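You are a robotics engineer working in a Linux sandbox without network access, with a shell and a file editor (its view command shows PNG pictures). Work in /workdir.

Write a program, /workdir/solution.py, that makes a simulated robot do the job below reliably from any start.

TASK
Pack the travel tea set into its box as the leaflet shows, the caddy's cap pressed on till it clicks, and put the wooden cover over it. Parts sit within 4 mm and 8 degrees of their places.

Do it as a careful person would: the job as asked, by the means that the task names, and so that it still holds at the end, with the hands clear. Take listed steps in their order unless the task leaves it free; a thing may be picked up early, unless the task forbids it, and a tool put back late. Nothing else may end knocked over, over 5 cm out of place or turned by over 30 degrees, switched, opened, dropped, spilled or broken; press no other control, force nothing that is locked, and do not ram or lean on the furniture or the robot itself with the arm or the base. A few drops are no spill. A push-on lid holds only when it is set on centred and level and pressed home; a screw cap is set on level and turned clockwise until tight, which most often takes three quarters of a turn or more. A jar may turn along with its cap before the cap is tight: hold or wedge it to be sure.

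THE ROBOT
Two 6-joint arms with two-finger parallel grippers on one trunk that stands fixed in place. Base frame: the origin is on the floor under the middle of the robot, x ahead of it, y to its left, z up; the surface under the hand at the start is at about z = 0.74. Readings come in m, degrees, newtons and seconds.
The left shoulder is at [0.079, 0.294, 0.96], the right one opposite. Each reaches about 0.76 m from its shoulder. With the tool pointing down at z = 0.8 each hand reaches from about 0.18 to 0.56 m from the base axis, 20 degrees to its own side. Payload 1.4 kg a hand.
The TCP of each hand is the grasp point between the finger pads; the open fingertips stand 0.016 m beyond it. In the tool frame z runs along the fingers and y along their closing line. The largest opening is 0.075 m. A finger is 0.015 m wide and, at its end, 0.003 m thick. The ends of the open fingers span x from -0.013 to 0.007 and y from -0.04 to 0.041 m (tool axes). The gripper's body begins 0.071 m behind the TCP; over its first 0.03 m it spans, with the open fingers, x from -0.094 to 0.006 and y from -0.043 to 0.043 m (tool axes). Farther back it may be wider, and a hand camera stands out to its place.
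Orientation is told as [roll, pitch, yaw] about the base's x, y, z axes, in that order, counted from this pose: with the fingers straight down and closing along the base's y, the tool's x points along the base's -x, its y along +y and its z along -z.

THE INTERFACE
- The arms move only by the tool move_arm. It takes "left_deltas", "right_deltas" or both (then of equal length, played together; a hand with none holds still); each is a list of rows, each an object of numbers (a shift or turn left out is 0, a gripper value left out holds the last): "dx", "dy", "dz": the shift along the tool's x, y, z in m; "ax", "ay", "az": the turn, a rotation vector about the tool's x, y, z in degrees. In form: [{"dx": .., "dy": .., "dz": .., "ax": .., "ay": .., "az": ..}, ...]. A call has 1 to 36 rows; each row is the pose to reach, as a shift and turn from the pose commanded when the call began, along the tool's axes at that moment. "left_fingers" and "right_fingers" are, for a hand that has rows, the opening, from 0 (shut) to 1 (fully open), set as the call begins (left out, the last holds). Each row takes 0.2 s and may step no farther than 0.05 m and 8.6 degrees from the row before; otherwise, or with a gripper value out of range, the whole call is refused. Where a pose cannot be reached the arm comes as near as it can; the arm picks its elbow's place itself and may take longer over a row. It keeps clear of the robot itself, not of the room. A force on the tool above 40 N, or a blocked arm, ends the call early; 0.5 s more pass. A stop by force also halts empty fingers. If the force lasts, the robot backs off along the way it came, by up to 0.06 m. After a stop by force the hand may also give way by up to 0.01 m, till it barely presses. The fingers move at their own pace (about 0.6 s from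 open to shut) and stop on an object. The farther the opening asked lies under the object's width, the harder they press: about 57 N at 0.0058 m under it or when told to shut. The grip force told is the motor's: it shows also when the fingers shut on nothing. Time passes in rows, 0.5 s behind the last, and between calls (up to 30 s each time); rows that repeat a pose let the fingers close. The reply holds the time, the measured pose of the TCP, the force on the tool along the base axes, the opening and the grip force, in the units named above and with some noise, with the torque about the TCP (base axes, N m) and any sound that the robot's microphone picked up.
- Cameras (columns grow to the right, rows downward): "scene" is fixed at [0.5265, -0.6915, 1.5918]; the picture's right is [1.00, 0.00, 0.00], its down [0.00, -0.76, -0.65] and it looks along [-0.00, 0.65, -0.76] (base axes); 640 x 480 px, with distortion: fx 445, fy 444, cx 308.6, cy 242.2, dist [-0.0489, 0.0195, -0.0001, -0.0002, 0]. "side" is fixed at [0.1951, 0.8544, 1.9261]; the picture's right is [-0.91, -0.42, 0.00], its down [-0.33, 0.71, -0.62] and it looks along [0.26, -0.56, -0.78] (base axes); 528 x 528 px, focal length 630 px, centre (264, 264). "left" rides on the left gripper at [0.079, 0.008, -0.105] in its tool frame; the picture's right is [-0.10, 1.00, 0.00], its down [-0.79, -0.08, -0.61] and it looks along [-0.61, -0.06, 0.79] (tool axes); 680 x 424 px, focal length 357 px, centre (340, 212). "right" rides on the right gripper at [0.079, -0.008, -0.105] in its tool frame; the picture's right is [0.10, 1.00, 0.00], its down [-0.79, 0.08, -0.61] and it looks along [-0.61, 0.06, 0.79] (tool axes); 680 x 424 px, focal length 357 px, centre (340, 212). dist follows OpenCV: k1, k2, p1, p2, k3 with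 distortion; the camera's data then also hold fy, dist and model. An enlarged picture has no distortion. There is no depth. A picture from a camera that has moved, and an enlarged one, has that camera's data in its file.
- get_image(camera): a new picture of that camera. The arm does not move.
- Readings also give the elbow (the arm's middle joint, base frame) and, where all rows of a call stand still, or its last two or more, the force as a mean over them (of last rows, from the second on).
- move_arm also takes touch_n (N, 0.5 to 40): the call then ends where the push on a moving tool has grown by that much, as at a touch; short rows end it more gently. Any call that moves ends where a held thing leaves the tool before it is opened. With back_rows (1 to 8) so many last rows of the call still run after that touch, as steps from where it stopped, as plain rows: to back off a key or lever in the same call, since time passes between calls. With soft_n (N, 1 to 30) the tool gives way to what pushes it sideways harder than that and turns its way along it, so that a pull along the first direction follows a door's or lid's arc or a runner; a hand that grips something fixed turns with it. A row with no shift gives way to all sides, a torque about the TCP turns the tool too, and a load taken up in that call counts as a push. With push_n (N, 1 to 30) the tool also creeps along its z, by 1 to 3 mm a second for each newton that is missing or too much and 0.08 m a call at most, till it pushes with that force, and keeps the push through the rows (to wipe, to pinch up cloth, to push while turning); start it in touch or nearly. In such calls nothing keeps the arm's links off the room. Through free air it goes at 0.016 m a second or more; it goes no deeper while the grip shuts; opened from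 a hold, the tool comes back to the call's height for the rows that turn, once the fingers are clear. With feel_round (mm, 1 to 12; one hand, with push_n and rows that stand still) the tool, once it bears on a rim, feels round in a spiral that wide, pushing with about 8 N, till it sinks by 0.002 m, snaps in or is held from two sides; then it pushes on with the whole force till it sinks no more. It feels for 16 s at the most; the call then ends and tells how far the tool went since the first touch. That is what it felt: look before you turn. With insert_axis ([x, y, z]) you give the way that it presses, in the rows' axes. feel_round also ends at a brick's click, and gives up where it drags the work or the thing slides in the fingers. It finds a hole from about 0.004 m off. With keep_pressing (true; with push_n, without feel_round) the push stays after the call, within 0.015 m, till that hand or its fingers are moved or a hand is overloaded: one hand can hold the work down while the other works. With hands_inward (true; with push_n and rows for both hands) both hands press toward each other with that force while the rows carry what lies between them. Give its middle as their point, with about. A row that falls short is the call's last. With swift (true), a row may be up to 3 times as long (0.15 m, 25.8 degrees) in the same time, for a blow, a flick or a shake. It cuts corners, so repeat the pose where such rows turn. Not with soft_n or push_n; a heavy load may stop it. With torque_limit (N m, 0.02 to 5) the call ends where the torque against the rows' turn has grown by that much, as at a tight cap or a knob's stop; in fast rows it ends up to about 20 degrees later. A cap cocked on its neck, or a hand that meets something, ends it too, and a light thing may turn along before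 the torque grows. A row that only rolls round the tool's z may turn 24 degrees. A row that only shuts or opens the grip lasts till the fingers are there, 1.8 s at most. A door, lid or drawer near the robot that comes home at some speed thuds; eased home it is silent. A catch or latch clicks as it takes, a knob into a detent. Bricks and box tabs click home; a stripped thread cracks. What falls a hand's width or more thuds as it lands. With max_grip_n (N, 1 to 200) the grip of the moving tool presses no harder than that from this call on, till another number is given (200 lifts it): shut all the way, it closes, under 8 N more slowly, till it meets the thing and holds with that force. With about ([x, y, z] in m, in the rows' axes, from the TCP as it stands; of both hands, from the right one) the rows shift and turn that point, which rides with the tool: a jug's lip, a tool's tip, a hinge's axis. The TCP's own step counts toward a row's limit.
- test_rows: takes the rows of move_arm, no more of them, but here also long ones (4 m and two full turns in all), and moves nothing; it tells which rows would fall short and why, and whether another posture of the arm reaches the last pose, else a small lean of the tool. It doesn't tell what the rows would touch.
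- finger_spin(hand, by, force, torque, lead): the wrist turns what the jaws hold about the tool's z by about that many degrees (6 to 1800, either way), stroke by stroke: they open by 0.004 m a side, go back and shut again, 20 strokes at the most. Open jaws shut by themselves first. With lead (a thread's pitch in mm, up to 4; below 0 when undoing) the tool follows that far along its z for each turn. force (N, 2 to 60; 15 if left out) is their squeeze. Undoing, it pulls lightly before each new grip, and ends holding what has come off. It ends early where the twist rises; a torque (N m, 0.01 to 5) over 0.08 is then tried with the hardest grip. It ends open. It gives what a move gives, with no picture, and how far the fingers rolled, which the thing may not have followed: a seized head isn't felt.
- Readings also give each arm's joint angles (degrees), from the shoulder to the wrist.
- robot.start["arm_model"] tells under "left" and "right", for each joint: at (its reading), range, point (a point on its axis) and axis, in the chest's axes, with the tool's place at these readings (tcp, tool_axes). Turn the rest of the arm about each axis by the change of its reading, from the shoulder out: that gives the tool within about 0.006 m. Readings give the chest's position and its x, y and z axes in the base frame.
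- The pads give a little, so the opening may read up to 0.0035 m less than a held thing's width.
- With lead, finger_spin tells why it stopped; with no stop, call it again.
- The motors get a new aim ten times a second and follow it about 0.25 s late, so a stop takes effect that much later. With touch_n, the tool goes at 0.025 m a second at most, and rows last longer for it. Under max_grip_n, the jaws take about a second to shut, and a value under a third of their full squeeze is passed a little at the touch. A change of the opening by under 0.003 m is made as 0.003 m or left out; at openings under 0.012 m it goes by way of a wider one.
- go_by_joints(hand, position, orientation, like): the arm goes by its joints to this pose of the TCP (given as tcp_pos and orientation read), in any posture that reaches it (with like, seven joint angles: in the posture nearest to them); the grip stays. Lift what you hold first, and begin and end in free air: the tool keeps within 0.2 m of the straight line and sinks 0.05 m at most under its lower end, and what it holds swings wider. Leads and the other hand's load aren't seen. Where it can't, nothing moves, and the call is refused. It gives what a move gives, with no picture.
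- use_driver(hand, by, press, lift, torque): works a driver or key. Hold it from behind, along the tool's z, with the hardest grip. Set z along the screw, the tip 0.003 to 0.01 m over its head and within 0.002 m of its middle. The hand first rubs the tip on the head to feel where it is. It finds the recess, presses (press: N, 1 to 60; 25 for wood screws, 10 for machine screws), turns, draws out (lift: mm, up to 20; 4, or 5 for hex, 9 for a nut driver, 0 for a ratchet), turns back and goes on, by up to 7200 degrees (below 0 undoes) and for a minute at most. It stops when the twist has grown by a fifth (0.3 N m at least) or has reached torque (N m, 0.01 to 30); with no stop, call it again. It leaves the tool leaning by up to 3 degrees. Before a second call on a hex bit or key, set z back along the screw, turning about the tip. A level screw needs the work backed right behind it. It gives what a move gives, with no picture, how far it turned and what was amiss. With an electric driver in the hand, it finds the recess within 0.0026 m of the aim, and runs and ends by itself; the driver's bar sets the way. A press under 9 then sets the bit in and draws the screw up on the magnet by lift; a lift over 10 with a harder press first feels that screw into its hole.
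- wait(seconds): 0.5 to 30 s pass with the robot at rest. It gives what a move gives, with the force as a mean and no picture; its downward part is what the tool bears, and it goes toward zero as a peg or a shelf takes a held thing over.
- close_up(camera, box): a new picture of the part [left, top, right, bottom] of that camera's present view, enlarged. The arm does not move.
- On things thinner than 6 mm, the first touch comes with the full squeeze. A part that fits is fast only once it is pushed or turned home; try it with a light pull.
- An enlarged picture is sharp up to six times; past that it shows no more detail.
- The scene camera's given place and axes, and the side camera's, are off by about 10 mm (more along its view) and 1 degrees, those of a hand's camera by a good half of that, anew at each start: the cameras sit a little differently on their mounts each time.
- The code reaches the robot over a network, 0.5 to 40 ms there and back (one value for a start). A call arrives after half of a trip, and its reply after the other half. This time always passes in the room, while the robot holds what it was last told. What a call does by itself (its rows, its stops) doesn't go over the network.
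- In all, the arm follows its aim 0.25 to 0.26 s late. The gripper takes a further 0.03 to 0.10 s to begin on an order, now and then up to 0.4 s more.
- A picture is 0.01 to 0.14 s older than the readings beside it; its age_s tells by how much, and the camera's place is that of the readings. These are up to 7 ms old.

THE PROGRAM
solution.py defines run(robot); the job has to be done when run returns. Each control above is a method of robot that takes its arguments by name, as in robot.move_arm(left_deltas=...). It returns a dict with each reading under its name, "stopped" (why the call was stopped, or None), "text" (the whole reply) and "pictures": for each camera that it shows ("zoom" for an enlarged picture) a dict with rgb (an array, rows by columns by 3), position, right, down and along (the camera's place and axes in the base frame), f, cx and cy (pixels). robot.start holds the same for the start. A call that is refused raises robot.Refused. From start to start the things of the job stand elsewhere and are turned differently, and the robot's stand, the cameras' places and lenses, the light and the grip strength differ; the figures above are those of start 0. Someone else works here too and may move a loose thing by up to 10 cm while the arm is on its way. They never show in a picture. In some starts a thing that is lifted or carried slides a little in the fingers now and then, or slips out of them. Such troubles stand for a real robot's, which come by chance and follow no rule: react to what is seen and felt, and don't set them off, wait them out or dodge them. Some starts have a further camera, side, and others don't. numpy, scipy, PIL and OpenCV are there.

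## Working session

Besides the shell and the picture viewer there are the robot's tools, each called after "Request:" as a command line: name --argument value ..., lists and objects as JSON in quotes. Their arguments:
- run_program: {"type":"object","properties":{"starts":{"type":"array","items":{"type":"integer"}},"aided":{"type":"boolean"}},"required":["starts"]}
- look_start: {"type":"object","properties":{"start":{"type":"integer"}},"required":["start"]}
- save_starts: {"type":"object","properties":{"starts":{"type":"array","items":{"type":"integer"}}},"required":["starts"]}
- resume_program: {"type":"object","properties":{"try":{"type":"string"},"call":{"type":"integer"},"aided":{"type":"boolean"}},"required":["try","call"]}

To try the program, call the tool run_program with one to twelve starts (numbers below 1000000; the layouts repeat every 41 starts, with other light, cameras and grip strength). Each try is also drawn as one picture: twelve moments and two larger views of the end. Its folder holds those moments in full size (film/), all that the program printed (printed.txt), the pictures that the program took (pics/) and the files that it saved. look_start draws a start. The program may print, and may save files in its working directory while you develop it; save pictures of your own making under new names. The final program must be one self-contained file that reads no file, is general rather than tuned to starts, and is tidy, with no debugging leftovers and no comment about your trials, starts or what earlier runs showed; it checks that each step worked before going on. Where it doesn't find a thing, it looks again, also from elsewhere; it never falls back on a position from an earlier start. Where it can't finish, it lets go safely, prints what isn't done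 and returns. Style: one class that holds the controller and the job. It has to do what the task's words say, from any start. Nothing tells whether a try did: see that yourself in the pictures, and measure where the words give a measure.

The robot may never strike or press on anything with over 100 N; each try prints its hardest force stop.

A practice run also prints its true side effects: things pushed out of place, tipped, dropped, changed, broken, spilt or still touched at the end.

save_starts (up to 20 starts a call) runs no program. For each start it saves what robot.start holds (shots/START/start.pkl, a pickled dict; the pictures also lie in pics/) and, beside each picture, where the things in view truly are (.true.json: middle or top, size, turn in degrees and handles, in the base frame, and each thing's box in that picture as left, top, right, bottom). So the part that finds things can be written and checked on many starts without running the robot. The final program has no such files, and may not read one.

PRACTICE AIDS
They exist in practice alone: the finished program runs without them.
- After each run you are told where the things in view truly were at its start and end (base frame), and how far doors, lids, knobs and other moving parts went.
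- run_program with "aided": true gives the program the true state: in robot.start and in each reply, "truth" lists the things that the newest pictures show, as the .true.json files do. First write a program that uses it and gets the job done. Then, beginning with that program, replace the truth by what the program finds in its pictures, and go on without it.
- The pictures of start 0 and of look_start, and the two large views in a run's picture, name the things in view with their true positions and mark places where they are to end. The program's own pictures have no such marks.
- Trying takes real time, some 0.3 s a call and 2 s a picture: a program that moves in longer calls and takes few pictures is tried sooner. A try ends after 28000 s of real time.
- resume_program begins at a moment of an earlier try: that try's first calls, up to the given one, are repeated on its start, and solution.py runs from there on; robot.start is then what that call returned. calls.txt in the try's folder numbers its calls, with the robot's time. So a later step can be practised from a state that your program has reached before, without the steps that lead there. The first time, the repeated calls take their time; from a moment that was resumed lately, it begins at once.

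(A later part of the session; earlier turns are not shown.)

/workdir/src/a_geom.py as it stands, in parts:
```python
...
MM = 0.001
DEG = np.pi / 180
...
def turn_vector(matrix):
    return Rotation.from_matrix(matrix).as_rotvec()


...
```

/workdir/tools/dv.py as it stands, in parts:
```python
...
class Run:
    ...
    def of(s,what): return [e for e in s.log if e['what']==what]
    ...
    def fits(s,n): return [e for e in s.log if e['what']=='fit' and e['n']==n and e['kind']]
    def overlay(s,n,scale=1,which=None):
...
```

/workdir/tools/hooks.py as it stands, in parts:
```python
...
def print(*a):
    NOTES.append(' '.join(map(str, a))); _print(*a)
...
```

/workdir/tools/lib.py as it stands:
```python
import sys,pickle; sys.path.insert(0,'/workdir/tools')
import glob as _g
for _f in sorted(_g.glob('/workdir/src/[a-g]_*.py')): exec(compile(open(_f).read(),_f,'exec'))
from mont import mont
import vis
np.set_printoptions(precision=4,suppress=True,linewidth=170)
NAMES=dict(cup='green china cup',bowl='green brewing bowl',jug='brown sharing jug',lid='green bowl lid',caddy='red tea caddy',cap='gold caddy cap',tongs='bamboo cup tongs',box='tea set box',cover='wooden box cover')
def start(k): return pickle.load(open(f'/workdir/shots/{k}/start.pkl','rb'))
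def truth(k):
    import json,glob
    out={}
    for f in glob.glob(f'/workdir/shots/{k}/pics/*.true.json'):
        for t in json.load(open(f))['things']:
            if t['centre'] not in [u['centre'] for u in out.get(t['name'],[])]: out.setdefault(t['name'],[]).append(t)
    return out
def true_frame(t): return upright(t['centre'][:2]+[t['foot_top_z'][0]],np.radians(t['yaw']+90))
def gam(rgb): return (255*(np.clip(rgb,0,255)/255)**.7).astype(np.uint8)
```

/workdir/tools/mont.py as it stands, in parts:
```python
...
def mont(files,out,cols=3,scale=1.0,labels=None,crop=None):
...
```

Request:
run_program --starts '[11,17,18,19,20,24,27,31,32,36,37,39]' --aided true

```text
start 11: the program ran to its end; ended at 676 s after 317 calls; force stops 0; side effects: none; picture: runs/029_start11/film.png
truly, at the start (base frame, m): tea set box middle [0.51, -0.16, 0.756], turned -90.0 degrees; green brewing bowl middle [0.567, -0.544, 0.769], turned 2.0 degrees; green bowl lid middle [0.558, 0.146, 0.758], turned -1.0 degrees; brown sharing jug middle [0.555, 0.238, 0.775], turned -91.0 degrees; green china cup middle [0.552, 0.054, 0.76], turned -1.0 degrees; green china cup middle [0.465, 0.237, 0.76], turned -1.0 degrees; green china cup middle [0.462, 0.147, 0.76], turned -1.0 degrees; green china cup middle [0.462, 0.057, 0.76], turned -1.0 degrees; red tea caddy middle [0.554, -0.362, 0.774], turned 2.0 degrees; bamboo cup tongs middle [0.472, -0.457, 0.752], turned -84.0 degrees; wooden box cover middle [0.709, -0.15, 0.801], turned -92.0 degrees; gold caddy cap middle [0.559, -0.449, 0.752], turned 2.0 degrees; green t-shirt middle [0.573, 0.468, 0.746], its own corners (two of the hem, then the upper outer ends) [[0.731, 0.517, 0.749], [0.73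, 0.424, 0.747], [0.628, 0.37, 0.75], [0.628, 0.567, 0.737]], the middle of its top edge [0.756, 0.471, 0.742], 27% lying open; cream tea tray middle [0.527, -0.455, 0.747], turned -88.0 degrees; cream tea tray middle [0.522, 0.146, 0.747], turned -91.0 degrees
truly, at the end (base frame, m): tea set box middle [0.51, -0.16, 0.756], turned -90.0 degrees; green brewing bowl middle [0.55, -0.082, 0.777], turned 57.0 degrees; green bowl lid middle [0.551, -0.083, 0.81], turned -26.0 degrees; brown sharing jug middle [0.552, -0.161, 0.783], turned -89.0 degrees; green china cup middle [0.468, -0.08, 0.768], turned -13.0 degrees; green china cup middle [0.469, -0.08, 0.798], turned -38.0 degrees; green china cup middle [0.469, -0.08, 0.788], turned -27.0 degrees; green china cup middle [0.468, -0.08, 0.778], turned 13.0 degrees; red tea caddy middle [0.55, -0.243, 0.782], turned 17.0 degrees; bamboo cup tongs middle [0.466, -0.196, 0.774], turned -91.0 degrees; wooden box cover middle [0.509, -0.16, 0.813], turned -90.0 degrees; gold caddy cap middle [0.55, -0.243, 0.811], turned 23.0 degrees; cream tea tray middle [0.527, -0.455, 0.747], turned -88.0 degrees; green t-shirt middle [0.573, 0.468, 0.746], its own corners (two of the hem, then the upper outer ends) [[0.731, 0.517, 0.749], [0.73, 0.424, 0.747], [0.628, 0.37, 0.75], [0.628, 0.567, 0.737]], the middle of its top edge [0.756, 0.471, 0.742], 27% lying open; striped towel middle [0.534, -0.731, 0.755], its own corners [[0.664, -0.696, 0.741], [0.413, -0.629, 0.741], [0.416, -0.836, 0.741], [0.668, -0.823, 0.744]], 34% lying open; cream tea tray middle [0.522, 0.146, 0.747], turned -91.0 degrees
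VERDICT OK 
real 1428 cpu 165 sim 676.2 calls 316

start 17: the program ran to its end; ended at 554 s after 237 calls; force stops 0; side effects: none; picture: runs/029_start17/film.png
truly, at the start (base frame, m): tea set box middle [0.46, -0.11, 0.756], turned -90.0 degrees; green brewing bowl middle [0.506, -0.505, 0.769], turned 0.0 degrees; green bowl lid middle [0.502, 0.192, 0.758], turned 3.0 degrees; brown sharing jug middle [0.493, 0.284, 0.775], turned -87.0 degrees; green china cup middle [0.503, 0.1, 0.76], turned 3.0 degrees; green china cup middle [0.403, 0.277, 0.76], turned 3.0 degrees; green china cup middle [0.406, 0.187, 0.76], turned 3.0 degrees; green china cup middle [0.413, 0.097, 0.76], turned 3.0 degrees; red tea caddy middle [0.5, -0.323, 0.774], turned 0.0 degrees; bamboo cup tongs middle [0.415, -0.415, 0.752], turned -86.0 degrees; wooden box cover middle [0.693, -0.133, 0.801], turned -86.0 degrees; gold caddy cap middle [0.502, -0.41, 0.752], turned 0.0 degrees; cream tea tray middle [0.466, 0.19, 0.747], turned -87.0 degrees; cream tea tray middle [0.47, -0.415, 0.747], turned -90.0 degrees
truly, at the end (base frame, m): tea set box middle [0.46, -0.11, 0.756], turned -90.0 degrees; green brewing bowl middle [0.5, -0.033, 0.777], turned 53.0 degrees; green bowl lid middle [0.5, -0.034, 0.81], turned -26.0 degrees; brown sharing jug middle [0.499, -0.11, 0.783], turned -89.0 degrees; green china cup middle [0.503, 0.1, 0.76], turned 3.0 degrees; green china cup middle [0.403, 0.277, 0.76], turned 3.0 degrees; green china cup middle [0.406, 0.187, 0.76], turned 3.0 degrees; green china cup middle [0.413, 0.097, 0.76], turned 3.0 degrees; red tea caddy middle [0.5, -0.323, 0.774], turned 0.0 degrees; bamboo cup tongs middle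 [0.415, -0.415, 0.752], turned -86.0 degrees; wooden box cover middle [0.693, -0.133, 0.801], turned -86.0 degrees; gold caddy cap middle [0.502, -0.41, 0.752], turned 0.0 degrees; cream tea tray middle [0.47, -0.415, 0.747], turned -90.0 degrees; green t-shirt middle [0.523, 0.518, 0.746], its own corners (two of the hem, then the upper outer ends) [[0.681, 0.567, 0.749], [0.68, 0.474, 0.747], [0.578, 0.42, 0.75], [0.578, 0.617, 0.737]], the middle of its top edge [0.706, 0.521, 0.742], 27% lying open; striped towel middle [0.484, -0.681, 0.755], its own corners [[0.614, -0.646, 0.741], [0.363, -0.579, 0.741], [0.366, -0.786, 0.741], [0.618, -0.773, 0.744]], 34% lying open; cream tea tray middle [0.466, 0.19, 0.747], turned -87.0 degrees
Trying again, as the jug isn't where it was.
  (at call 109)
Trying again, as no jug is to be seen.
  (at call 146)
Trying again, as no jug is to be seen.
  (at call 176)
Trying again, as no jug is to be seen.
  (at call 205)
Stopped, as no jug is to be seen. Not done: the jug and all that follows it.
VERDICT FAIL cup [ 86. 128.  -8.] tilt 0 yaw 0; cup [-14. 305. -18.] tilt 0 yaw 0; cup [-11. 215. -28.] tilt 0 yaw 0; cup [ -4. 125. -38.] tilt 0 yaw 0; caddy [  -0. -130.   -8.] tilt 0 yaw 0; cap [   2. -217.  -59.] tilt 0 yaw 0; tongs [   1. -269.  -22.] tilt 0 yaw 4.0; cover [233.  -23.  -11.5] tilt 0 yaw 4.0
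real 1032 cpu 118 sim 553.9 calls 236

start 18: the program ran to its end; ended at 1018 s after 404 calls; force stops 0; side effects: none; picture: runs/029_start18/film.png
truly, at the start (base frame, m): tea set box middle [0.511, -0.118, 0.756], turned -93.0 degrees; green brewing bowl middle [0.556, -0.505, 0.769], turned 0.0 degrees; green bowl lid middle [0.556, 0.193, 0.758], turned -1.0 degrees; brown sharing jug middle [0.553, 0.285, 0.775], turned -91.0 degrees; green china cup middle [0.55, 0.101, 0.76], turned -1.0 degrees; green china cup middle [0.463, 0.284, 0.76], turned -1.0 degrees; green china cup middle [0.46, 0.194, 0.76], turned -1.0 degrees; green china cup middle [0.46, 0.104, 0.76], turned -1.0 degrees; red tea caddy middle [0.55, -0.323, 0.774], turned 0.0 degrees; bamboo cup tongs middle [0.465, -0.415, 0.752], turned -86.0 degrees; wooden box cover middle [0.75, -0.142, 0.801], turned -85.0 degrees; gold caddy cap middle [0.552, -0.41, 0.752], turned 0.0 degrees; green t-shirt middle [0.573, 0.518, 0.746], its own corners (two of the hem, then the upper outer ends) [[0.731, 0.567, 0.749], [0.73, 0.474, 0.75], [0.628, 0.42, 0.75], [0.628, 0.617, 0.737]], the middle of its top edge [0.756, 0.521, 0.742], 27% lying open; cream tea tray middle [0.52, 0.193, 0.747], turned -91.0 degrees; cream tea tray middle [0.52, -0.415, 0.747], turned -90.0 degrees
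truly, at the end (base frame, m): tea set box middle [0.511, -0.118, 0.756], turned -93.0 degrees; green brewing bowl middle [0.554, -0.043, 0.777], turned 49.0 degrees; green bowl lid middle [0.553, -0.043, 0.81], turned -32.0 degrees; brown sharing jug middle [0.548, -0.123, 0.783], turned -92.0 degrees; green china cup middle [0.472, -0.034, 0.768], turned -21.0 degrees; green china cup middle [0.473, -0.034, 0.798], turned -38.0 degrees; green china cup middle [0.473, -0.033, 0.788], turned -20.0 degrees; green china cup middle [0.473, -0.034, 0.778], turned -8.0 degrees; red tea caddy middle [0.547, -0.203, 0.782], turned 12.0 degrees; bamboo cup tongs middle [0.348, -0.178, 0.748], turned -74.0 degrees; wooden box cover middle [0.75, -0.142, 0.801], turned -85.0 degrees; gold caddy cap middle [0.547, -0.203, 0.811], turned 24.0 degrees; cream tea tray middle [0.52, -0.414, 0.747], turned -90.0 degrees; green t-shirt middle [0.573, 0.518, 0.746], its own corners (two of the hem, then the upper outer ends) [[0.731, 0.567, 0.749], [0.73, 0.474, 0.75], [0.628, 0.42, 0.75], [0.628, 0.617, 0.737]], the middle of its top edge [0.756, 0.521, 0.742], 27% lying open; striped towel middle [0.534, -0.681, 0.755], its own corners [[0.664, -0.646, 0.741], [0.413, -0.579, 0.741], [0.416, -0.786, 0.741], [0.668, -0.773, 0.744]], 34% lying open; cream tea tray middle [0.52, 0.193, 0.747], turned -91.0 degrees
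Trying again, as the jug isn't where it was.
  (at call 108)
Trying again, as the fingers don't get round the cap.
  (at call 263)
Trying again, as no hand can take the tongs to its place.
  (at call 306)
Trying again, as the tongs isn't where it was.
  (at call 310)
Trying again, as no tongs is to be seen.
  (at call 345)
Trying again, as no tongs is to be seen.
  (at call 372)
Stopped, as no tongs is to be seen. Not done: the tongs and all that follows it.
VERDICT FAIL tongs [-113.6  -32.4  -26. ] tilt 0 yaw 19.0; cover [239.9 -11.5 -11.5] tilt 0 yaw 8.0
real 1954 cpu 306 sim 1018.4 calls 403

start 19: the program ran to its end; ended at 578 s after 284 calls; force stops 0; side effects: none; picture: runs/029_start19/film.png
truly, at the start (base frame, m): tea set box middle [0.46, -0.11, 0.756], turned -90.0 degrees; green brewing bowl middle [0.507, -0.491, 0.769], turned 0.0 degrees; green bowl lid middle [0.506, 0.195, 0.758], turned 0.0 degrees; brown sharing jug middle [0.502, 0.287, 0.775], turned -90.0 degrees; green china cup middle [0.502, 0.103, 0.76], turned 0.0 degrees; green china cup middle [0.412, 0.285, 0.76], turned 0.0 degrees; green china cup middle [0.41, 0.195, 0.76], turned 0.0 degrees; green china cup middle [0.412, 0.105, 0.76], turned 0.0 degrees; red tea caddy middle [0.502, -0.309, 0.774], turned 0.0 degrees; bamboo cup tongs middle [0.417, -0.401, 0.752], turned -86.0 degrees; wooden box cover middle [0.666, -0.105, 0.801], turned -91.0 degrees; gold caddy cap middle [0.504, -0.396, 0.752], turned 0.0 degrees; cream tea tray middle [0.47, 0.195, 0.747], turned -90.0 degrees; cream tea tray middle [0.472, -0.401, 0.747], turned -90.0 degrees
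truly, at the end (base frame, m): tea set box middle [0.46, -0.11, 0.756], turned -90.0 degrees; green brewing bowl middle [0.5, -0.033, 0.777], turned 60.0 degrees; green bowl lid middle [0.501, -0.033, 0.81], turned -29.0 degrees; brown sharing jug middle [0.5, -0.112, 0.783], turned -89.0 degrees; green china cup middle [0.416, -0.026, 0.768], turned -17.0 degrees; green china cup middle [0.417, -0.027, 0.798], turned -45.0 degrees; green china cup middle [0.417, -0.027, 0.788], turned -36.0 degrees; green china cup middle [0.417, -0.027, 0.778], turned -17.0 degrees; red tea caddy middle [0.501, -0.193, 0.782], turned 13.0 degrees; bamboo cup tongs middle [0.416, -0.147, 0.774], turned -90.0 degrees; wooden box cover middle [0.461, -0.109, 0.813], turned -90.0 degrees; gold caddy cap middle [0.501, -0.193, 0.811], turned 30.0 degrees; cream tea tray middle [0.472, -0.401, 0.747], turned -90.0 degrees; green t-shirt middle [0.523, 0.518, 0.746], its own corners (two of the hem, then the upper outer ends) [[0.681, 0.567, 0.749], [0.68, 0.474, 0.747], [0.578, 0.42, 0.75], [0.578, 0.617, 0.737]], the middle of its top edge [0.706, 0.521, 0.742], 27% lying open; striped towel middle [0.484, -0.681, 0.755], its own corners [[0.614, -0.646, 0.741], [0.363, -0.579, 0.741], [0.366, -0.786, 0.741], [0.618, -0.773, 0.744]], 34% lying open; cream tea tray middle [0.47, 0.195, 0.747], turned -90.0 degrees
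VERDICT OK 
real 1258 cpu 145 sim 578.2 calls 283

start 20: the program ran to its end; ended at 75 s after 29 calls; force stops 0; side effects: none; picture: runs/029_start20/film.png
truly, at the start (base frame, m): tea set box middle [0.51, -0.02, 0.756], turned -86.0 degrees; green brewing bowl middle [0.556, -0.405, 0.769], turned 0.0 degrees; green bowl lid middle [0.56, 0.285, 0.758], turned 2.0 degrees; brown sharing jug middle [0.553, 0.377, 0.775], turned -88.0 degrees; green china cup middle [0.558, 0.193, 0.76], turned 2.0 degrees; green china cup middle [0.463, 0.373, 0.76], turned 2.0 degrees; green china cup middle [0.464, 0.283, 0.76], turned 2.0 degrees; green china cup middle [0.468, 0.193, 0.76], turned 2.0 degrees; red tea caddy middle [0.55, -0.223, 0.774], turned 0.0 degrees; bamboo cup tongs middle [0.465, -0.315, 0.752], turned -86.0 degrees; wooden box cover middle [0.749, -0.008, 0.801], turned -92.0 degrees; gold caddy cap middle [0.552, -0.31, 0.752], turned 0.0 degrees; cream tea tray middle [0.52, -0.315, 0.747], turned -90.0 degrees; cream tea tray middle [0.524, 0.284, 0.747], turned -88.0 degrees; green t-shirt middle [0.573, 0.618, 0.746], its own corners (two of the hem, then the upper outer ends) [[0.731, 0.667, 0.749], [0.73, 0.574, 0.747], [0.628, 0.52, 0.75], [0.628, 0.717, 0.737]], the middle of its top edge [0.756, 0.621, 0.742], 27% lying open
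truly, at the end (base frame, m): tea set box middle [0.51, -0.02, 0.756], turned -86.0 degrees; green brewing bowl middle [0.556, -0.405, 0.769], turned 0.0 degrees; green bowl lid middle [0.56, 0.285, 0.758], turned 2.0 degrees; brown sharing jug middle [0.553, 0.377, 0.775], turned -88.0 degrees; green china cup middle [0.558, 0.193, 0.76], turned 2.0 degrees; green china cup middle [0.463, 0.373, 0.76], turned 2.0 degrees; green china cup middle [0.464, 0.283, 0.76], turned 2.0 degrees; green china cup middle [0.468, 0.193, 0.76], turned 2.0 degrees; red tea caddy middle [0.55, -0.223, 0.774], turned 0.0 degrees; bamboo cup tongs middle [0.465, -0.315, 0.752], turned -86.0 degrees; wooden box cover middle [0.749, -0.008, 0.801], turned -92.0 degrees; gold caddy cap middle [0.552, -0.31, 0.752], turned 0.0 degrees; cream tea tray middle [0.524, 0.284, 0.747], turned -88.0 degrees; cream tea tray middle [0.52, -0.315, 0.747], turned -90.0 degrees; striped towel middle [0.534, -0.581, 0.755], its own corners [[0.664, -0.546, 0.741], [0.413, -0.479, 0.741], [0.416, -0.686, 0.741], [0.668, -0.673, 0.744]], 34% lying open; green t-shirt middle [0.573, 0.618, 0.746], its own corners (two of the hem, then the upper outer ends) [[0.731, 0.667, 0.749], [0.73, 0.574, 0.747], [0.628, 0.52, 0.75], [0.628, 0.717, 0.737]], the middle of its top edge [0.756, 0.621, 0.742], 27% lying open
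   [12] !! go_by_joints []
Trying again, as the left arm fell short.
Trying again, as the views of the box don't agree.
   [26] !! go_by_joints []
Stopped, as the left arm fell short. Not done: the bowl and all that follows it.
VERDICT FAIL bowl [ -21.  -465.3   -8. ] tilt 0 yaw 0; lid [ 31.2 222.8 -52. ] tilt 0 yaw 0; jug [ 30.6 395.   -8. ] tilt 0 yaw -2.0; cup [105.7 127.1  -8. ] tilt 0 yaw 0; cup [ 23.5 313.3 -18. ] tilt 0 yaw 0; cup [ 18.2 223.5 -28. ] tilt 0 yaw 0; cup [ 16.  133.4 -38. ] tilt 0 yaw 0; caddy [ -14.3 -122.3   -8. ] tilt 0 yaw 0; cap [ -18.3 -209.2  -59. ] tilt 0 yaw 0; tongs [ -19.5 -255.1  -22. ] tilt 0 yaw 0.0; cover [239.3  -4.7 -11.5] tilt 0 yaw -6.0
real 145 cpu 21 sim 75.0 calls 28

start 24: the program ran to its end; ended at 994 s after 388 calls; force stops 0; side effects: none; picture: runs/029_start24/film.png
truly, at the start (base frame, m): tea set box middle [0.46, -0.11, 0.756], turned -90.0 degrees; green brewing bowl middle [0.506, -0.505, 0.769], turned 0.0 degrees; green bowl lid middle [0.507, 0.206, 0.758], turned 4.0 degrees; brown sharing jug middle [0.497, 0.297, 0.775], turned -86.0 degrees; green china cup middle [0.509, 0.114, 0.76], turned 4.0 degrees; green china cup middle [0.407, 0.289, 0.76], turned 4.0 degrees; green china cup middle [0.411, 0.199, 0.76], turned 4.0 degrees; green china cup middle [0.419, 0.11, 0.76], turned 4.0 degrees; red tea caddy middle [0.5, -0.323, 0.774], turned 0.0 degrees; bamboo cup tongs middle [0.415, -0.415, 0.752], turned -86.0 degrees; wooden box cover middle [0.674, -0.106, 0.801], turned -86.0 degrees; gold caddy cap middle [0.502, -0.41, 0.752], turned 0.0 degrees; cream tea tray middle [0.471, 0.203, 0.747], turned -86.0 degrees; cream tea tray middle [0.47, -0.415, 0.747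], turned -90.0 degrees
truly, at the end (base frame, m): tea set box middle [0.46, -0.11, 0.756], turned -90.0 degrees; green brewing bowl middle [0.5, -0.032, 0.777], turned 57.0 degrees; green bowl lid middle [0.501, -0.033, 0.81], turned -24.0 degrees; brown sharing jug middle [0.5, -0.111, 0.783], turned -89.0 degrees; green china cup middle [0.417, -0.028, 0.778], turned -9.0 degrees; green china cup middle [0.417, -0.029, 0.798], turned -38.0 degrees; green china cup middle [0.417, -0.029, 0.788], turned -28.0 degrees; green china cup middle [0.417, -0.028, 0.768], turned -5.0 degrees; red tea caddy middle [0.499, -0.193, 0.782], turned 18.0 degrees; bamboo cup tongs middle [0.295, -0.178, 0.748], turned -70.0 degrees; wooden box cover middle [0.674, -0.106, 0.801], turned -86.0 degrees; gold caddy cap middle [0.499, -0.193, 0.811], turned 20.0 degrees; cream tea tray middle [0.47, -0.415, 0.747], turned -90.0 degrees; green t-shirt middle [0.523, 0.518, 0.746], its own corners (two of the hem, then the upper outer ends) [[0.681, 0.567, 0.749], [0.68, 0.474, 0.749], [0.578, 0.42, 0.75], [0.578, 0.617, 0.737]], the middle of its top edge [0.706, 0.521, 0.742], 27% lying open; striped towel middle [0.484, -0.681, 0.755], its own corners [[0.614, -0.646, 0.741], [0.363, -0.579, 0.741], [0.366, -0.786, 0.741], [0.618, -0.773, 0.744]], 34% lying open; cream tea tray middle [0.471, 0.203, 0.747], turned -86.0 degrees
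Trying again, as the bowl isn't where it was.
  (at call 51)
Trying again, as the tongs isn't where it was.
  (at call 266)
Trying again, as no tongs is to be seen.
  (at call 302)
Trying again, as no tongs is to be seen.
  (at call 330)
Trying again, as no tongs is to be seen.
  (at call 357)
Stopped, as no tongs is to be seen. Not done: the tongs and all that follows it.
VERDICT FAIL tongs [-119.  -32.  -26.] tilt 0 yaw 20.0; cover [214.    4.  -11.5] tilt 0 yaw 4.0
real 1920 cpu 334 sim 993.6 calls 387

start 27: the program ran to its end; ended at 600 s after 297 calls; force stops 0; side effects: none; picture: runs/029_start27/film.png
truly, at the start (base frame, m): tea set box middle [0.517, 0.003, 0.756], turned -89.0 degrees; green brewing bowl middle [0.556, -0.405, 0.769], turned 0.0 degrees; green bowl lid middle [0.56, 0.314, 0.758], turned 7.0 degrees; brown sharing jug middle [0.544, 0.405, 0.775], turned -83.0 degrees; green china cup middle [0.568, 0.223, 0.76], turned 7.0 degrees; green china cup middle [0.455, 0.392, 0.76], turned 7.0 degrees; green china cup middle [0.465, 0.302, 0.76], turned 7.0 degrees; green china cup middle [0.478, 0.213, 0.76], turned 7.0 degrees; red tea caddy middle [0.55, -0.223, 0.774], turned 0.0 degrees; bamboo cup tongs middle [0.465, -0.315, 0.752], turned -86.0 degrees; wooden box cover middle [0.745, -0.009, 0.801], turned -83.0 degrees; gold caddy cap middle [0.552, -0.31, 0.752], turned 0.0 degrees; cream tea tray middle [0.524, 0.31, 0.747], turned -83.0 degrees; cream tea tray middle [0.52, -0.315, 0.747], turned -90.0 degrees; striped towel middle [0.534, -0.581, 0.755], its own corners [[0.664, -0.546, 0.741], [0.413, -0.479, 0.741], [0.416, -0.686, 0.741], [0.668, -0.673, 0.744]], 34% lying open
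truly, at the end (base frame, m): tea set box middle [0.518, 0.003, 0.756], turned -89.0 degrees; green brewing bowl middle [0.555, 0.082, 0.777], turned 50.0 degrees; green bowl lid middle [0.556, 0.082, 0.81], turned -21.0 degrees; brown sharing jug middle [0.558, 0.002, 0.783], turned -88.0 degrees; green china cup middle [0.474, 0.083, 0.778], turned -26.0 degrees; green china cup middle [0.474, 0.082, 0.798], turned -33.0 degrees; green china cup middle [0.474, 0.083, 0.788], turned -20.0 degrees; green china cup middle [0.474, 0.083, 0.768], turned -13.0 degrees; red tea caddy middle [0.561, -0.078, 0.782], turned 14.0 degrees; bamboo cup tongs middle [0.474, -0.033, 0.774], turned -89.0 degrees; wooden box cover middle [0.519, 0.005, 0.813], turned -89.0 degrees; gold caddy cap middle [0.561, -0.078, 0.811], turned 32.0 degrees; cream tea tray middle [0.524, 0.31, 0.747], turned -83.0 degrees; cream tea tray middle [0.52, -0.315, 0.747], turned -90.0 degrees; striped towel middle [0.534, -0.581, 0.755], its own corners [[0.664, -0.546, 0.741], [0.413, -0.479, 0.741], [0.416, -0.686, 0.741], [0.668, -0.673, 0.744]], 34% lying open; green t-shirt middle [0.573, 0.618, 0.746], its own corners (two of the hem, then the upper outer ends) [[0.731, 0.667, 0.749], [0.73, 0.574, 0.749], [0.628, 0.52, 0.75], [0.628, 0.717, 0.737]], the middle of its top edge [0.756, 0.621, 0.742], 27% lying open
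Trying again, as the caddy can't be set down as it is held.
  (at call 202)
VERDICT OK 
real 1290 cpu 135 sim 600.0 calls 296

start 31: the program ran to its end; ended at 623 s after 300 calls; force stops 0; side effects: none; picture: runs/029_start31/film.png
truly, at the start (base frame, m): tea set box middle [0.468, 0.055, 0.756], turned -91.0 degrees; green brewing bowl middle [0.504, -0.353, 0.769], turned 0.0 degrees; green bowl lid middle [0.502, 0.368, 0.758], turned 9.0 degrees; brown sharing jug middle [0.483, 0.458, 0.775], turned -81.0 degrees; green china cup middle [0.513, 0.277, 0.76], turned 9.0 degrees; green china cup middle [0.395, 0.441, 0.76], turned 9.0 degrees; green china cup middle [0.408, 0.352, 0.76], turned 9.0 degrees; green china cup middle [0.424, 0.264, 0.76], turned 9.0 degrees; red tea caddy middle [0.5, -0.171, 0.774], turned 0.0 degrees; bamboo cup tongs middle [0.414, -0.263, 0.752], turned -86.0 degrees; wooden box cover middle [0.683, 0.042, 0.801], turned -89.0 degrees; gold caddy cap middle [0.501, -0.258, 0.752], turned 0.0 degrees; cream tea tray middle [0.467, 0.362, 0.747], turned -81.0 degrees; striped towel middle [0.484, -0.531, 0.755], its own corners [[0.614, -0.496, 0.741], [0.363, -0.429, 0.741], [0.366, -0.636, 0.741], [0.618, -0.623, 0.744]], 34% lying open; cream tea tray middle [0.469, -0.263, 0.747], turned -90.0 degrees
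truly, at the end (base frame, m): tea set box middle [0.468, 0.055, 0.756], turned -91.0 degrees; green brewing bowl middle [0.509, 0.132, 0.777], turned 56.0 degrees; green bowl lid middle [0.509, 0.131, 0.81], turned -18.0 degrees; brown sharing jug middle [0.509, 0.05, 0.783], turned -90.0 degrees; green china cup middle [0.429, 0.14, 0.798], turned -31.0 degrees; green china cup middle [0.429, 0.14, 0.788], turned -25.0 degrees; green china cup middle [0.429, 0.139, 0.768], turned -10.0 degrees; red tea caddy middle [0.505, -0.03, 0.782], turned -2.0 degrees; bamboo cup tongs middle [0.422, 0.021, 0.774], turned -91.0 degrees; wooden box cover middle [0.466, 0.056, 0.813], turned -91.0 degrees; gold caddy cap middle [0.505, -0.03, 0.811], turned 18.0 degrees; cream tea tray middle [0.467, 0.362, 0.747], turned -81.0 degrees; striped towel middle [0.484, -0.531, 0.755], its own corners [[0.614, -0.496, 0.741], [0.363, -0.429, 0.741], [0.366, -0.636, 0.741], [0.618, -0.623, 0.744]], 34% lying open; cream tea tray middle [0.469, -0.262, 0.747], turned -90.0 degrees; green t-shirt middle [0.523, 0.668, 0.746], its own corners (two of the hem, then the upper outer ends) [[0.681, 0.717, 0.749], [0.68, 0.624, 0.749], [0.578, 0.57, 0.75], [0.578, 0.767, 0.737]], the middle of its top edge [0.706, 0.671, 0.742], 27% lying open
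VERDICT OK cup [2.5 2.3 0. ] tilt 0 yaw 0; cup [2.5 2.3 0. ] tilt 0 yaw 0
real 1356 cpu 158 sim 622.9 calls 299

start 32: the program ran to its end; ended at 572 s after 282 calls; force stops 0; side effects: none; picture: runs/029_start32/film.png
truly, at the start (base frame, m): tea set box middle [0.51, 0.04, 0.756], turned -90.0 degrees; green brewing bowl middle [0.556, -0.355, 0.769], turned 0.0 degrees; green bowl lid middle [0.554, 0.344, 0.758], turned 2.0 degrees; brown sharing jug middle [0.546, 0.436, 0.775], turned -88.0 degrees; green china cup middle [0.553, 0.252, 0.76], turned 2.0 degrees; green china cup middle [0.457, 0.431, 0.76], turned 2.0 degrees; green china cup middle [0.458, 0.341, 0.76], turned 2.0 degrees; green china cup middle [0.463, 0.251, 0.76], turned 2.0 degrees; red tea caddy middle [0.55, -0.173, 0.774], turned 0.0 degrees; bamboo cup tongs middle [0.465, -0.265, 0.752], turned -86.0 degrees; wooden box cover middle [0.735, 0.036, 0.801], turned -88.0 degrees; gold caddy cap middle [0.552, -0.26, 0.752], turned 0.0 degrees; striped towel middle [0.534, -0.531, 0.755], its own corners [[0.664, -0.496, 0.741], [0.413, -0.429, 0.741], [0.416, -0.636, 0.741], [0.668, -0.623, 0.744]], 34% lying open; cream tea tray middle [0.52, -0.265, 0.747], turned -90.0 degrees; cream tea tray middle [0.518, 0.343, 0.747], turned -88.0 degrees
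truly, at the end (base frame, m): tea set box middle [0.51, 0.04, 0.756], turned -90.0 degrees; green brewing bowl middle [0.55, 0.117, 0.777], turned 47.0 degrees; green bowl lid middle [0.55, 0.118, 0.81], turned -22.0 degrees; brown sharing jug middle [0.548, 0.039, 0.783], turned -90.0 degrees; green china cup middle [0.469, 0.121, 0.778], turned -16.0 degrees; green china cup middle [0.469, 0.121, 0.798], turned -33.0 degrees; green china cup middle [0.469, 0.121, 0.788], turned -20.0 degrees; green china cup middle [0.469, 0.121, 0.768], turned -16.0 degrees; red tea caddy middle [0.552, -0.042, 0.782], turned 12.0 degrees; bamboo cup tongs middle [0.463, 0.003, 0.774], turned -90.0 degrees; wooden box cover middle [0.511, 0.039, 0.813], turned -90.0 degrees; gold caddy cap middle [0.552, -0.042, 0.811], turned 14.0 degrees; cream tea tray middle [0.518, 0.343, 0.747], turned -88.0 degrees; striped towel middle [0.534, -0.531, 0.755], its own corners [[0.664, -0.496, 0.741], [0.413, -0.429, 0.741], [0.416, -0.636, 0.741], [0.668, -0.623, 0.744]], 34% lying open; cream tea tray middle [0.52, -0.265, 0.747], turned -90.0 degrees; green t-shirt middle [0.573, 0.668, 0.746], its own corners (two of the hem, then the upper outer ends) [[0.731, 0.717, 0.749], [0.73, 0.624, 0.747], [0.628, 0.57, 0.75], [0.628, 0.767, 0.737]], the middle of its top edge [0.756, 0.671, 0.742], 27% lying open
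VERDICT OK 
real 1235 cpu 142 sim 571.5 calls 281

start 36: the program ran to its end; ended at 572 s after 275 calls; force stops 0; side effects: none; picture: runs/029_start36/film.png
truly, at the start (base frame, m): tea set box middle [0.459, 0.046, 0.756], turned -94.0 degrees; green brewing bowl middle [0.506, -0.355, 0.769], turned 0.0 degrees; green bowl lid middle [0.507, 0.351, 0.758], turned -2.0 degrees; brown sharing jug middle [0.507, 0.443, 0.775], turned -92.0 degrees; green china cup middle [0.5, 0.259, 0.76], turned -2.0 degrees; green china cup middle [0.417, 0.445, 0.76], turned -2.0 degrees; green china cup middle [0.411, 0.355, 0.76], turned -2.0 degrees; green china cup middle [0.41, 0.265, 0.76], turned -2.0 degrees; red tea caddy middle [0.5, -0.173, 0.774], turned 0.0 degrees; bamboo cup tongs middle [0.415, -0.265, 0.752], turned -86.0 degrees; wooden box cover middle [0.685, 0.031, 0.801], turned -87.0 degrees; gold caddy cap middle [0.502, -0.26, 0.752], turned 0.0 degrees; cream tea tray middle [0.471, 0.352, 0.747], turned -92.0 degrees; cream tea tray middle [0.47, -0.265, 0.747], turned -90.0 degrees
truly, at the end (base frame, m): tea set box middle [0.459, 0.046, 0.756], turned -94.0 degrees; green brewing bowl middle [0.504, 0.122, 0.777], turned 49.0 degrees; green bowl lid middle [0.505, 0.122, 0.81], turned -35.0 degrees; brown sharing jug middle [0.497, 0.042, 0.783], turned -96.0 degrees; green china cup middle [0.422, 0.13, 0.768], turned -18.0 degrees; green china cup middle [0.422, 0.129, 0.778], turned -41.0 degrees; red tea caddy middle [0.492, -0.041, 0.782], turned 6.0 degrees; bamboo cup tongs middle [0.409, 0.012, 0.774], turned -94.0 degrees; wooden box cover middle [0.458, 0.046, 0.813], turned -93.0 degrees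; gold caddy cap middle [0.492, -0.041, 0.811], turned 27.0 degrees; striped towel middle [0.484, -0.531, 0.755], its own corners [[0.614, -0.496, 0.741], [0.363, -0.429, 0.741], [0.366, -0.636, 0.741], [0.618, -0.623, 0.744]], 34% lying open; cream tea tray middle [0.471, 0.352, 0.747], turned -92.0 degrees; cream tea tray middle [0.47, -0.265, 0.747], turned -90.0 degrees; green t-shirt middle [0.523, 0.668, 0.746], its own corners (two of the hem, then the upper outer ends) [[0.681, 0.717, 0.749], [0.68, 0.624, 0.747], [0.578, 0.57, 0.75], [0.578, 0.767, 0.737]], the middle of its top edge [0.706, 0.671, 0.742], 27% lying open
VERDICT OK 
real 1230 cpu 136 sim 571.7 calls 274

start 37: the program ran to its end; ended at 945 s after 441 calls; force stops 0; side effects: none; picture: runs/029_start37/film.png
truly, at the start (base frame, m): tea set box middle [0.472, -0.168, 0.756], turned -91.0 degrees; green brewing bowl middle [0.506, -0.555, 0.769], turned 0.0 degrees; green bowl lid middle [0.501, 0.138, 0.758], turned 2.0 degrees; brown sharing jug middle [0.494, 0.23, 0.775], turned -88.0 degrees; green china cup middle [0.501, 0.046, 0.76], turned 2.0 degrees; green china cup middle [0.404, 0.224, 0.76], turned 2.0 degrees; green china cup middle [0.406, 0.134, 0.76], turned 2.0 degrees; green china cup middle [0.411, 0.045, 0.76], turned 2.0 degrees; red tea caddy middle [0.5, -0.373, 0.774], turned 0.0 degrees; bamboo cup tongs middle [0.415, -0.465, 0.752], turned -86.0 degrees; wooden box cover middle [0.698, -0.186, 0.801], turned -89.0 degrees; gold caddy cap middle [0.502, -0.46, 0.752], turned 0.0 degrees; green t-shirt middle [0.523, 0.468, 0.746], its own corners (two of the hem, then the upper outer ends) [[0.681, 0.517, 0.749], [0.68, 0.424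, 0.75], [0.578, 0.37, 0.75], [0.578, 0.567, 0.737]], the middle of its top edge [0.706, 0.471, 0.742], 27% lying open; cream tea tray middle [0.465, 0.137, 0.747], turned -88.0 degrees; cream tea tray middle [0.47, -0.465, 0.747], turned -90.0 degrees
truly, at the end (base frame, m): tea set box middle [0.472, -0.168, 0.756], turned -91.0 degrees; green brewing bowl middle [0.515, -0.091, 0.777], turned 53.0 degrees; green bowl lid middle [0.515, -0.091, 0.81], turned -39.0 degrees; brown sharing jug middle [0.512, -0.171, 0.783], turned -90.0 degrees; green china cup middle [0.43, -0.086, 0.768], turned -32.0 degrees; green china cup middle [0.43, -0.085, 0.798], turned -32.0 degrees; green china cup middle [0.43, -0.085, 0.788], turned -10.0 degrees; green china cup middle [0.43, -0.085, 0.778], turned 4.0 degrees; red tea caddy middle [0.51, -0.252, 0.782], turned 15.0 degrees; bamboo cup tongs middle [0.426, -0.203, 0.774], turned -91.0 degrees; wooden box cover middle [0.472, -0.168, 0.813], turned -91.0 degrees; gold caddy cap middle [0.51, -0.252, 0.811], turned 20.0 degrees; cream tea tray middle [0.47, -0.465, 0.747], turned -90.0 degrees; green t-shirt middle [0.523, 0.468, 0.746], its own corners (two of the hem, then the upper outer ends) [[0.681, 0.517, 0.749], [0.68, 0.424, 0.75], [0.578, 0.37, 0.75], [0.578, 0.567, 0.737]], the middle of its top edge [0.706, 0.471, 0.742], 27% lying open; striped towel middle [0.484, -0.731, 0.755], its own corners [[0.614, -0.696, 0.741], [0.363, -0.629, 0.741], [0.366, -0.836, 0.741], [0.618, -0.823, 0.744]], 34% lying open; cream tea tray middle [0.465, 0.137, 0.747], turned -88.0 degrees
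Trying again, as the fingers don't get round the cup.
  (at call 148)
Trying again, as the cup doesn't go into its place.
  (at call 219)
Trying again, as the tongs doesn't go into its place.
  (at call 377)
VERDICT OK 
real 1978 cpu 238 sim 945.2 calls 440

start 39: the program ran to its end; ended at 612 s after 299 calls; force stops 0; side effects: none; picture: runs/029_start39/film.png
truly, at the start (base frame, m): tea set box middle [0.46, 0.04, 0.756], turned -90.0 degrees; green brewing bowl middle [0.508, -0.355, 0.769], turned 2.0 degrees; green bowl lid middle [0.504, 0.355, 0.758], turned -2.0 degrees; brown sharing jug middle [0.504, 0.447, 0.775], turned -92.0 degrees; green china cup middle [0.497, 0.263, 0.76], turned -2.0 degrees; green china cup middle [0.414, 0.448, 0.76], turned -2.0 degrees; green china cup middle [0.408, 0.359, 0.76], turned -2.0 degrees; green china cup middle [0.407, 0.269, 0.76], turned -2.0 degrees; red tea caddy middle [0.496, -0.173, 0.774], turned 2.0 degrees; bamboo cup tongs middle [0.414, -0.268, 0.752], turned -84.0 degrees; wooden box cover middle [0.675, 0.051, 0.801], turned -92.0 degrees; gold caddy cap middle [0.501, -0.26, 0.752], turned 2.0 degrees; cream tea tray middle [0.468, 0.356, 0.747], turned -92.0 degrees; cream tea tray middle [0.469, -0.266, 0.747], turned -88.0 degrees
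truly, at the end (base frame, m): tea set box middle [0.46, 0.04, 0.756], turned -90.0 degrees; green brewing bowl middle [0.501, 0.119, 0.777], turned 55.0 degrees; green bowl lid middle [0.501, 0.119, 0.81], turned -28.0 degrees; brown sharing jug middle [0.498, 0.039, 0.783], turned -89.0 degrees; green china cup middle [0.416, 0.122, 0.768], turned -23.0 degrees; green china cup middle [0.416, 0.122, 0.798], turned -52.0 degrees; green china cup middle [0.416, 0.122, 0.788], turned -37.0 degrees; green china cup middle [0.416, 0.122, 0.778], turned -39.0 degrees; red tea caddy middle [0.5, -0.043, 0.782], turned 1.0 degrees; bamboo cup tongs middle [0.415, 0.002, 0.774], turned -90.0 degrees; wooden box cover middle [0.461, 0.04, 0.813], turned -90.0 degrees; gold caddy cap middle [0.5, -0.043, 0.811], turned 23.0 degrees; striped towel middle [0.484, -0.531, 0.755], its own corners [[0.614, -0.496, 0.741], [0.363, -0.429, 0.741], [0.366, -0.636, 0.741], [0.618, -0.623, 0.744]], 34% lying open; cream tea tray middle [0.468, 0.356, 0.747], turned -92.0 degrees; cream tea tray middle [0.469, -0.266, 0.747], turned -88.0 degrees; green t-shirt middle [0.523, 0.668, 0.746], its own corners (two of the hem, then the upper outer ends) [[0.681, 0.717, 0.749], [0.68, 0.624, 0.747], [0.578, 0.57, 0.75], [0.578, 0.767, 0.737]], the middle of its top edge [0.706, 0.671, 0.742], 27% lying open
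VERDICT OK 
real 1341 cpu 151 sim 612.4 calls 298
```

```bash
cd /workdir/tools; cat > t16.py <<'E'
from dv import *
np.set_printoptions(precision=1,suppress=True,linewidth=220)
R=Run('029_start20')
for e in R.of('drive'):
    if e['hand']=='left': print(e['n'],len(e['path']),'goal',e['path'][-1]/DEG,'after',e['after']/DEG,'lag',e['lag']/DEG,'sag',e['sag']/DEG)
for e in R.of('call'):
    if e['n'] in (11,12,25,26): o=e['out']; print(e['n'],e['name'],np.array(o['left_joint angles']),o['left_tcp_pos'],o['left_force'],o['left_ft_torque'],o['left_elbow'],o['right_tcp_pos'])
print(R.arms['left'].errors[:6]/DEG, R.arms['left'].errors[6:]/U)
for n in R.views: 
    f=max(R.fits(n),key=lambda e:e['match']['quality']*e['match']['count']); print(n,round(f['match']['quality'],2),round(f['match']['seen'],2),f['match']['frame'][:3,3]/MM,turn_vector(f['match']['frame'][:3,:3])/DEG)
ims=[R.overlay(n) for n in list(R.views)[:4]]
R=Run('029_start17'); ns=[n for n in R.views if n<=109][-4:]; ims+=[R.overlay(n) for n in ns]
for n in ns: print(n,[(e['kind'],round(float(e['match']['quality']),2),round(float(e['match']['seen']),2)) for e in R.fits(n)])
mont(ims,'/workdir/view/m.png',3,0.7,['']*8)
E
python t16.py
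```

```text
1 11 goal [-32.7   1.  107.2  61.9  88.7  -7.6] after [-32.7   1.1 107.3  61.9  88.8  -7.6] lag [ 0.1 -0.6  0.3 -0.3  0.3  0.3] sag [0. 0. 0. 0. 0. 0.]
3 21 goal [40.1 31.1 71.  65.9 90.2  1. ] after [40.  31.2 70.6 66.4 89.9  0.8] lag [ 0.4  0.5  0.  -0.1 -0.  -0.3] sag [-0. -0. -0. -0. -0.  0.]
5 13 goal [ 24.5  32.   81.8  46.2  71.3 -49.6] after [ 24.6  31.7  82.2  45.9  71.3 -49.5] lag [-0.2  1.  -0.6  0.5 -0.2 -0.3] sag [ 0.  -0.1  0.1 -0.2  0.1  0. ]
7 11 goal [ 28.3  15.1 120.3   5.   74.7 -20. ] after [ 28.5  15.2 120.1   5.3  74.9 -20.1] lag [ 0.1 -0.8  0.6 -0.8  0.2  0.3] sag [ 0.   0.   0.  -0.1  0.1 -0. ]
9 12 goal [ 48.4  16.6 117.3   8.2 105.   28. ] after [ 48.3  16.7 117.4   8.  105.1  28. ] lag [ 0.2  0.6 -0.5  0.4  0.2  0.3] sag [-0.  -0.   0.1 -0.2  0.   0. ]
12 12 goal [40.8 56.  32.  80.9 90.7 45.2] after [40.8 56.  31.9 69.2 90.9 45. ] lag [-0.  -0.4  0.2  2.1 -0.3 -0. ] sag [ 0.  -0.1  0.  -0.1 -0.   0. ]
13 13 goal [37.3 23.  80.7 56.2 87.8  1.7] after [37.2 23.1 80.  56.3 87.7  1.9] lag [-0.1 -0.8  1.1 -0.5 -0.2 -0.4] sag [0. 0. 0. 0. 0. 0.]
15 13 goal [ 24.2  32.3  84.7  46.4  71.2 -49.4] after [ 24.4  32.3  85.   46.7  71.4 -49.2] lag [-0.4  0.7 -0.3  0.  -0.5 -0.5] sag [ 0.  -0.   0.4 -0.   0.  -0. ]
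17 13 goal [36.4 28.7 75.6 58.9 87.6  1.5] after [36.3 28.9 75.8 58.8 87.7  1.4] lag [ 0.3  0.4 -0.3  0.3  0.2  0.3] sag [-0.  -0.   0.4 -0.1 -0.  -0.1]
19 13 goal [ 24.5  32.1  81.8  46.2  71.3 -49.6] after [ 24.6  31.9  82.2  46.1  71.4 -49.3] lag [-0.3  0.8 -0.5  0.4 -0.4 -0.6] sag [ 0.  -0.1  0.3 -0.1 -0.  -0.1]
21 11 goal [ 28.4  15.  120.2   5.2  74.8 -19.5] after [ 28.3  15.  120.7   4.7  74.8 -19.7] lag [ 0.3 -0.8  0.1 -0.   0.3  0.3] sag [-0.  -0.   0.2 -0.1 -0.1 -0.1]
23 12 goal [ 48.5  16.7 117.1   8.3 105.1  28.2] after [ 48.6  16.6 117.3   8.4 105.2  27.9] lag [ 0.1  0.7 -0.7  0.5  0.2  0.5] sag [ 0.  -0.  -0.1  0.1 -0.  -0.1]
26 12 goal [40.8 56.2 31.8 80.9 90.8 45.3] after [40.9 55.3 32.  69.  90.7 45.2] lag [-0.2  0.3  0.2  2.3 -0.  -0. ] sag [-0.  -0.  -0.1  0.1 -0.1  0. ]
27 24 goal [-33.1   1.3 104.7  56.   86.3  -6.8] after [-33.3   1.7 104.6  56.2  86.2  -7.2] lag [-0.   0.1 -0.3  0.1 -0.2  0.1] sag [0. 0. 0. 0. 0. 0.]
11 move_arm [40.7 55.6  0.  32.1 71.3 90.6 45.1] [0.448, -0.0728, 0.9433] [-11.8, 9.4, -7.5] [-0.69, -0.91, -0.05] [0.24, 0.1449, 1.109] [0.2906, -0.4506, 0.9591]
12 go_by_joints [40.7 56.   0.  31.9 69.2 90.9 45.1] [0.4554, -0.0781, 0.9428] [5.3, -4.8, 1.3] [-0.13, -0.17, 0.07] [0.2409, 0.1439, 1.108] [0.2906, -0.4506, 0.9591]
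25 move_arm [40.8 55.6  0.  32.2 71.3 90.7 45.3] [0.4476, -0.0731, 0.9427] [-6.1, 5.0, -4.4] [-0.65, -0.84, -0.01] [0.2402, 0.145, 1.1089] [0.2912, -0.4516, 0.9593]
26 go_by_joints [41.  55.3  0.  32.  69.  90.7 45.3] [0.4541, -0.0809, 0.9485] [3.3, -1.9, 0.2] [-0.12, -0.18, -0.03] [0.239, 0.144, 1.1098] [0.2912, -0.4516, 0.9593]
[ 0.  -0.2  1.6  6.5  2.  -0.8] [ 2.  -1.   3.5 -0.3  0.3  0.4]
4 0.97 0.76 [518.6 -58.8 769.2] [-7.2 -4.3  4.6]
6 0.97 0.85 [487.8 -11.1 738.6] [ 0.3 -0.5  4.9]
8 0.96 0.84 [482.  -13.  743.7] [-0.4  0.5  5.8]
10 0.95 0.9 [481.1 -11.9 741.7] [-0.3 -0.1  4.5]
14 0.96 0.8 [459.3   5.4 718.4] [2.  2.6 4.3]
16 0.96 0.89 [504.2 -18.4 759. ] [-1.  -3.5  4.5]
18 0.93 0.76 [502.  -24.  761.4] [-1.8 -2.7  4.4]
20 0.97 0.85 [488.  -11.4 739.2] [ 0.3 -0.5  4.9]
22 0.96 0.84 [480.1 -10.8 743. ] [-0.3  0.3  5.6]
24 0.94 0.9 [479.8 -10.2 741.3] [-0.3 -0.   4.4]
101 [('jug', 0.88, 0.72), ('jug', 0.88, 0.72), ('jug', 0.79, 0.72), ('jug', 0.69, 0.72), ('box', 0.88, 0.43), ('box', 0.88, 0.43), ('box', 0.88, 0.43), ('box', 0.88, 0.43)]
104 [('jug', 0.97, 0.65), ('jug', 0.97, 0.65), ('jug', 0.81, 0.63), ('jug', 0.83, 0.65), ('box', 0.88, 0.41), ('box', 0.87, 0.4), ('box', 0.87, 0.4), ('box', 0.87, 0.4)]
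108 []
109 [('jug', 0.11, 0.92), ('jug', 0.09, 0.89)]
```

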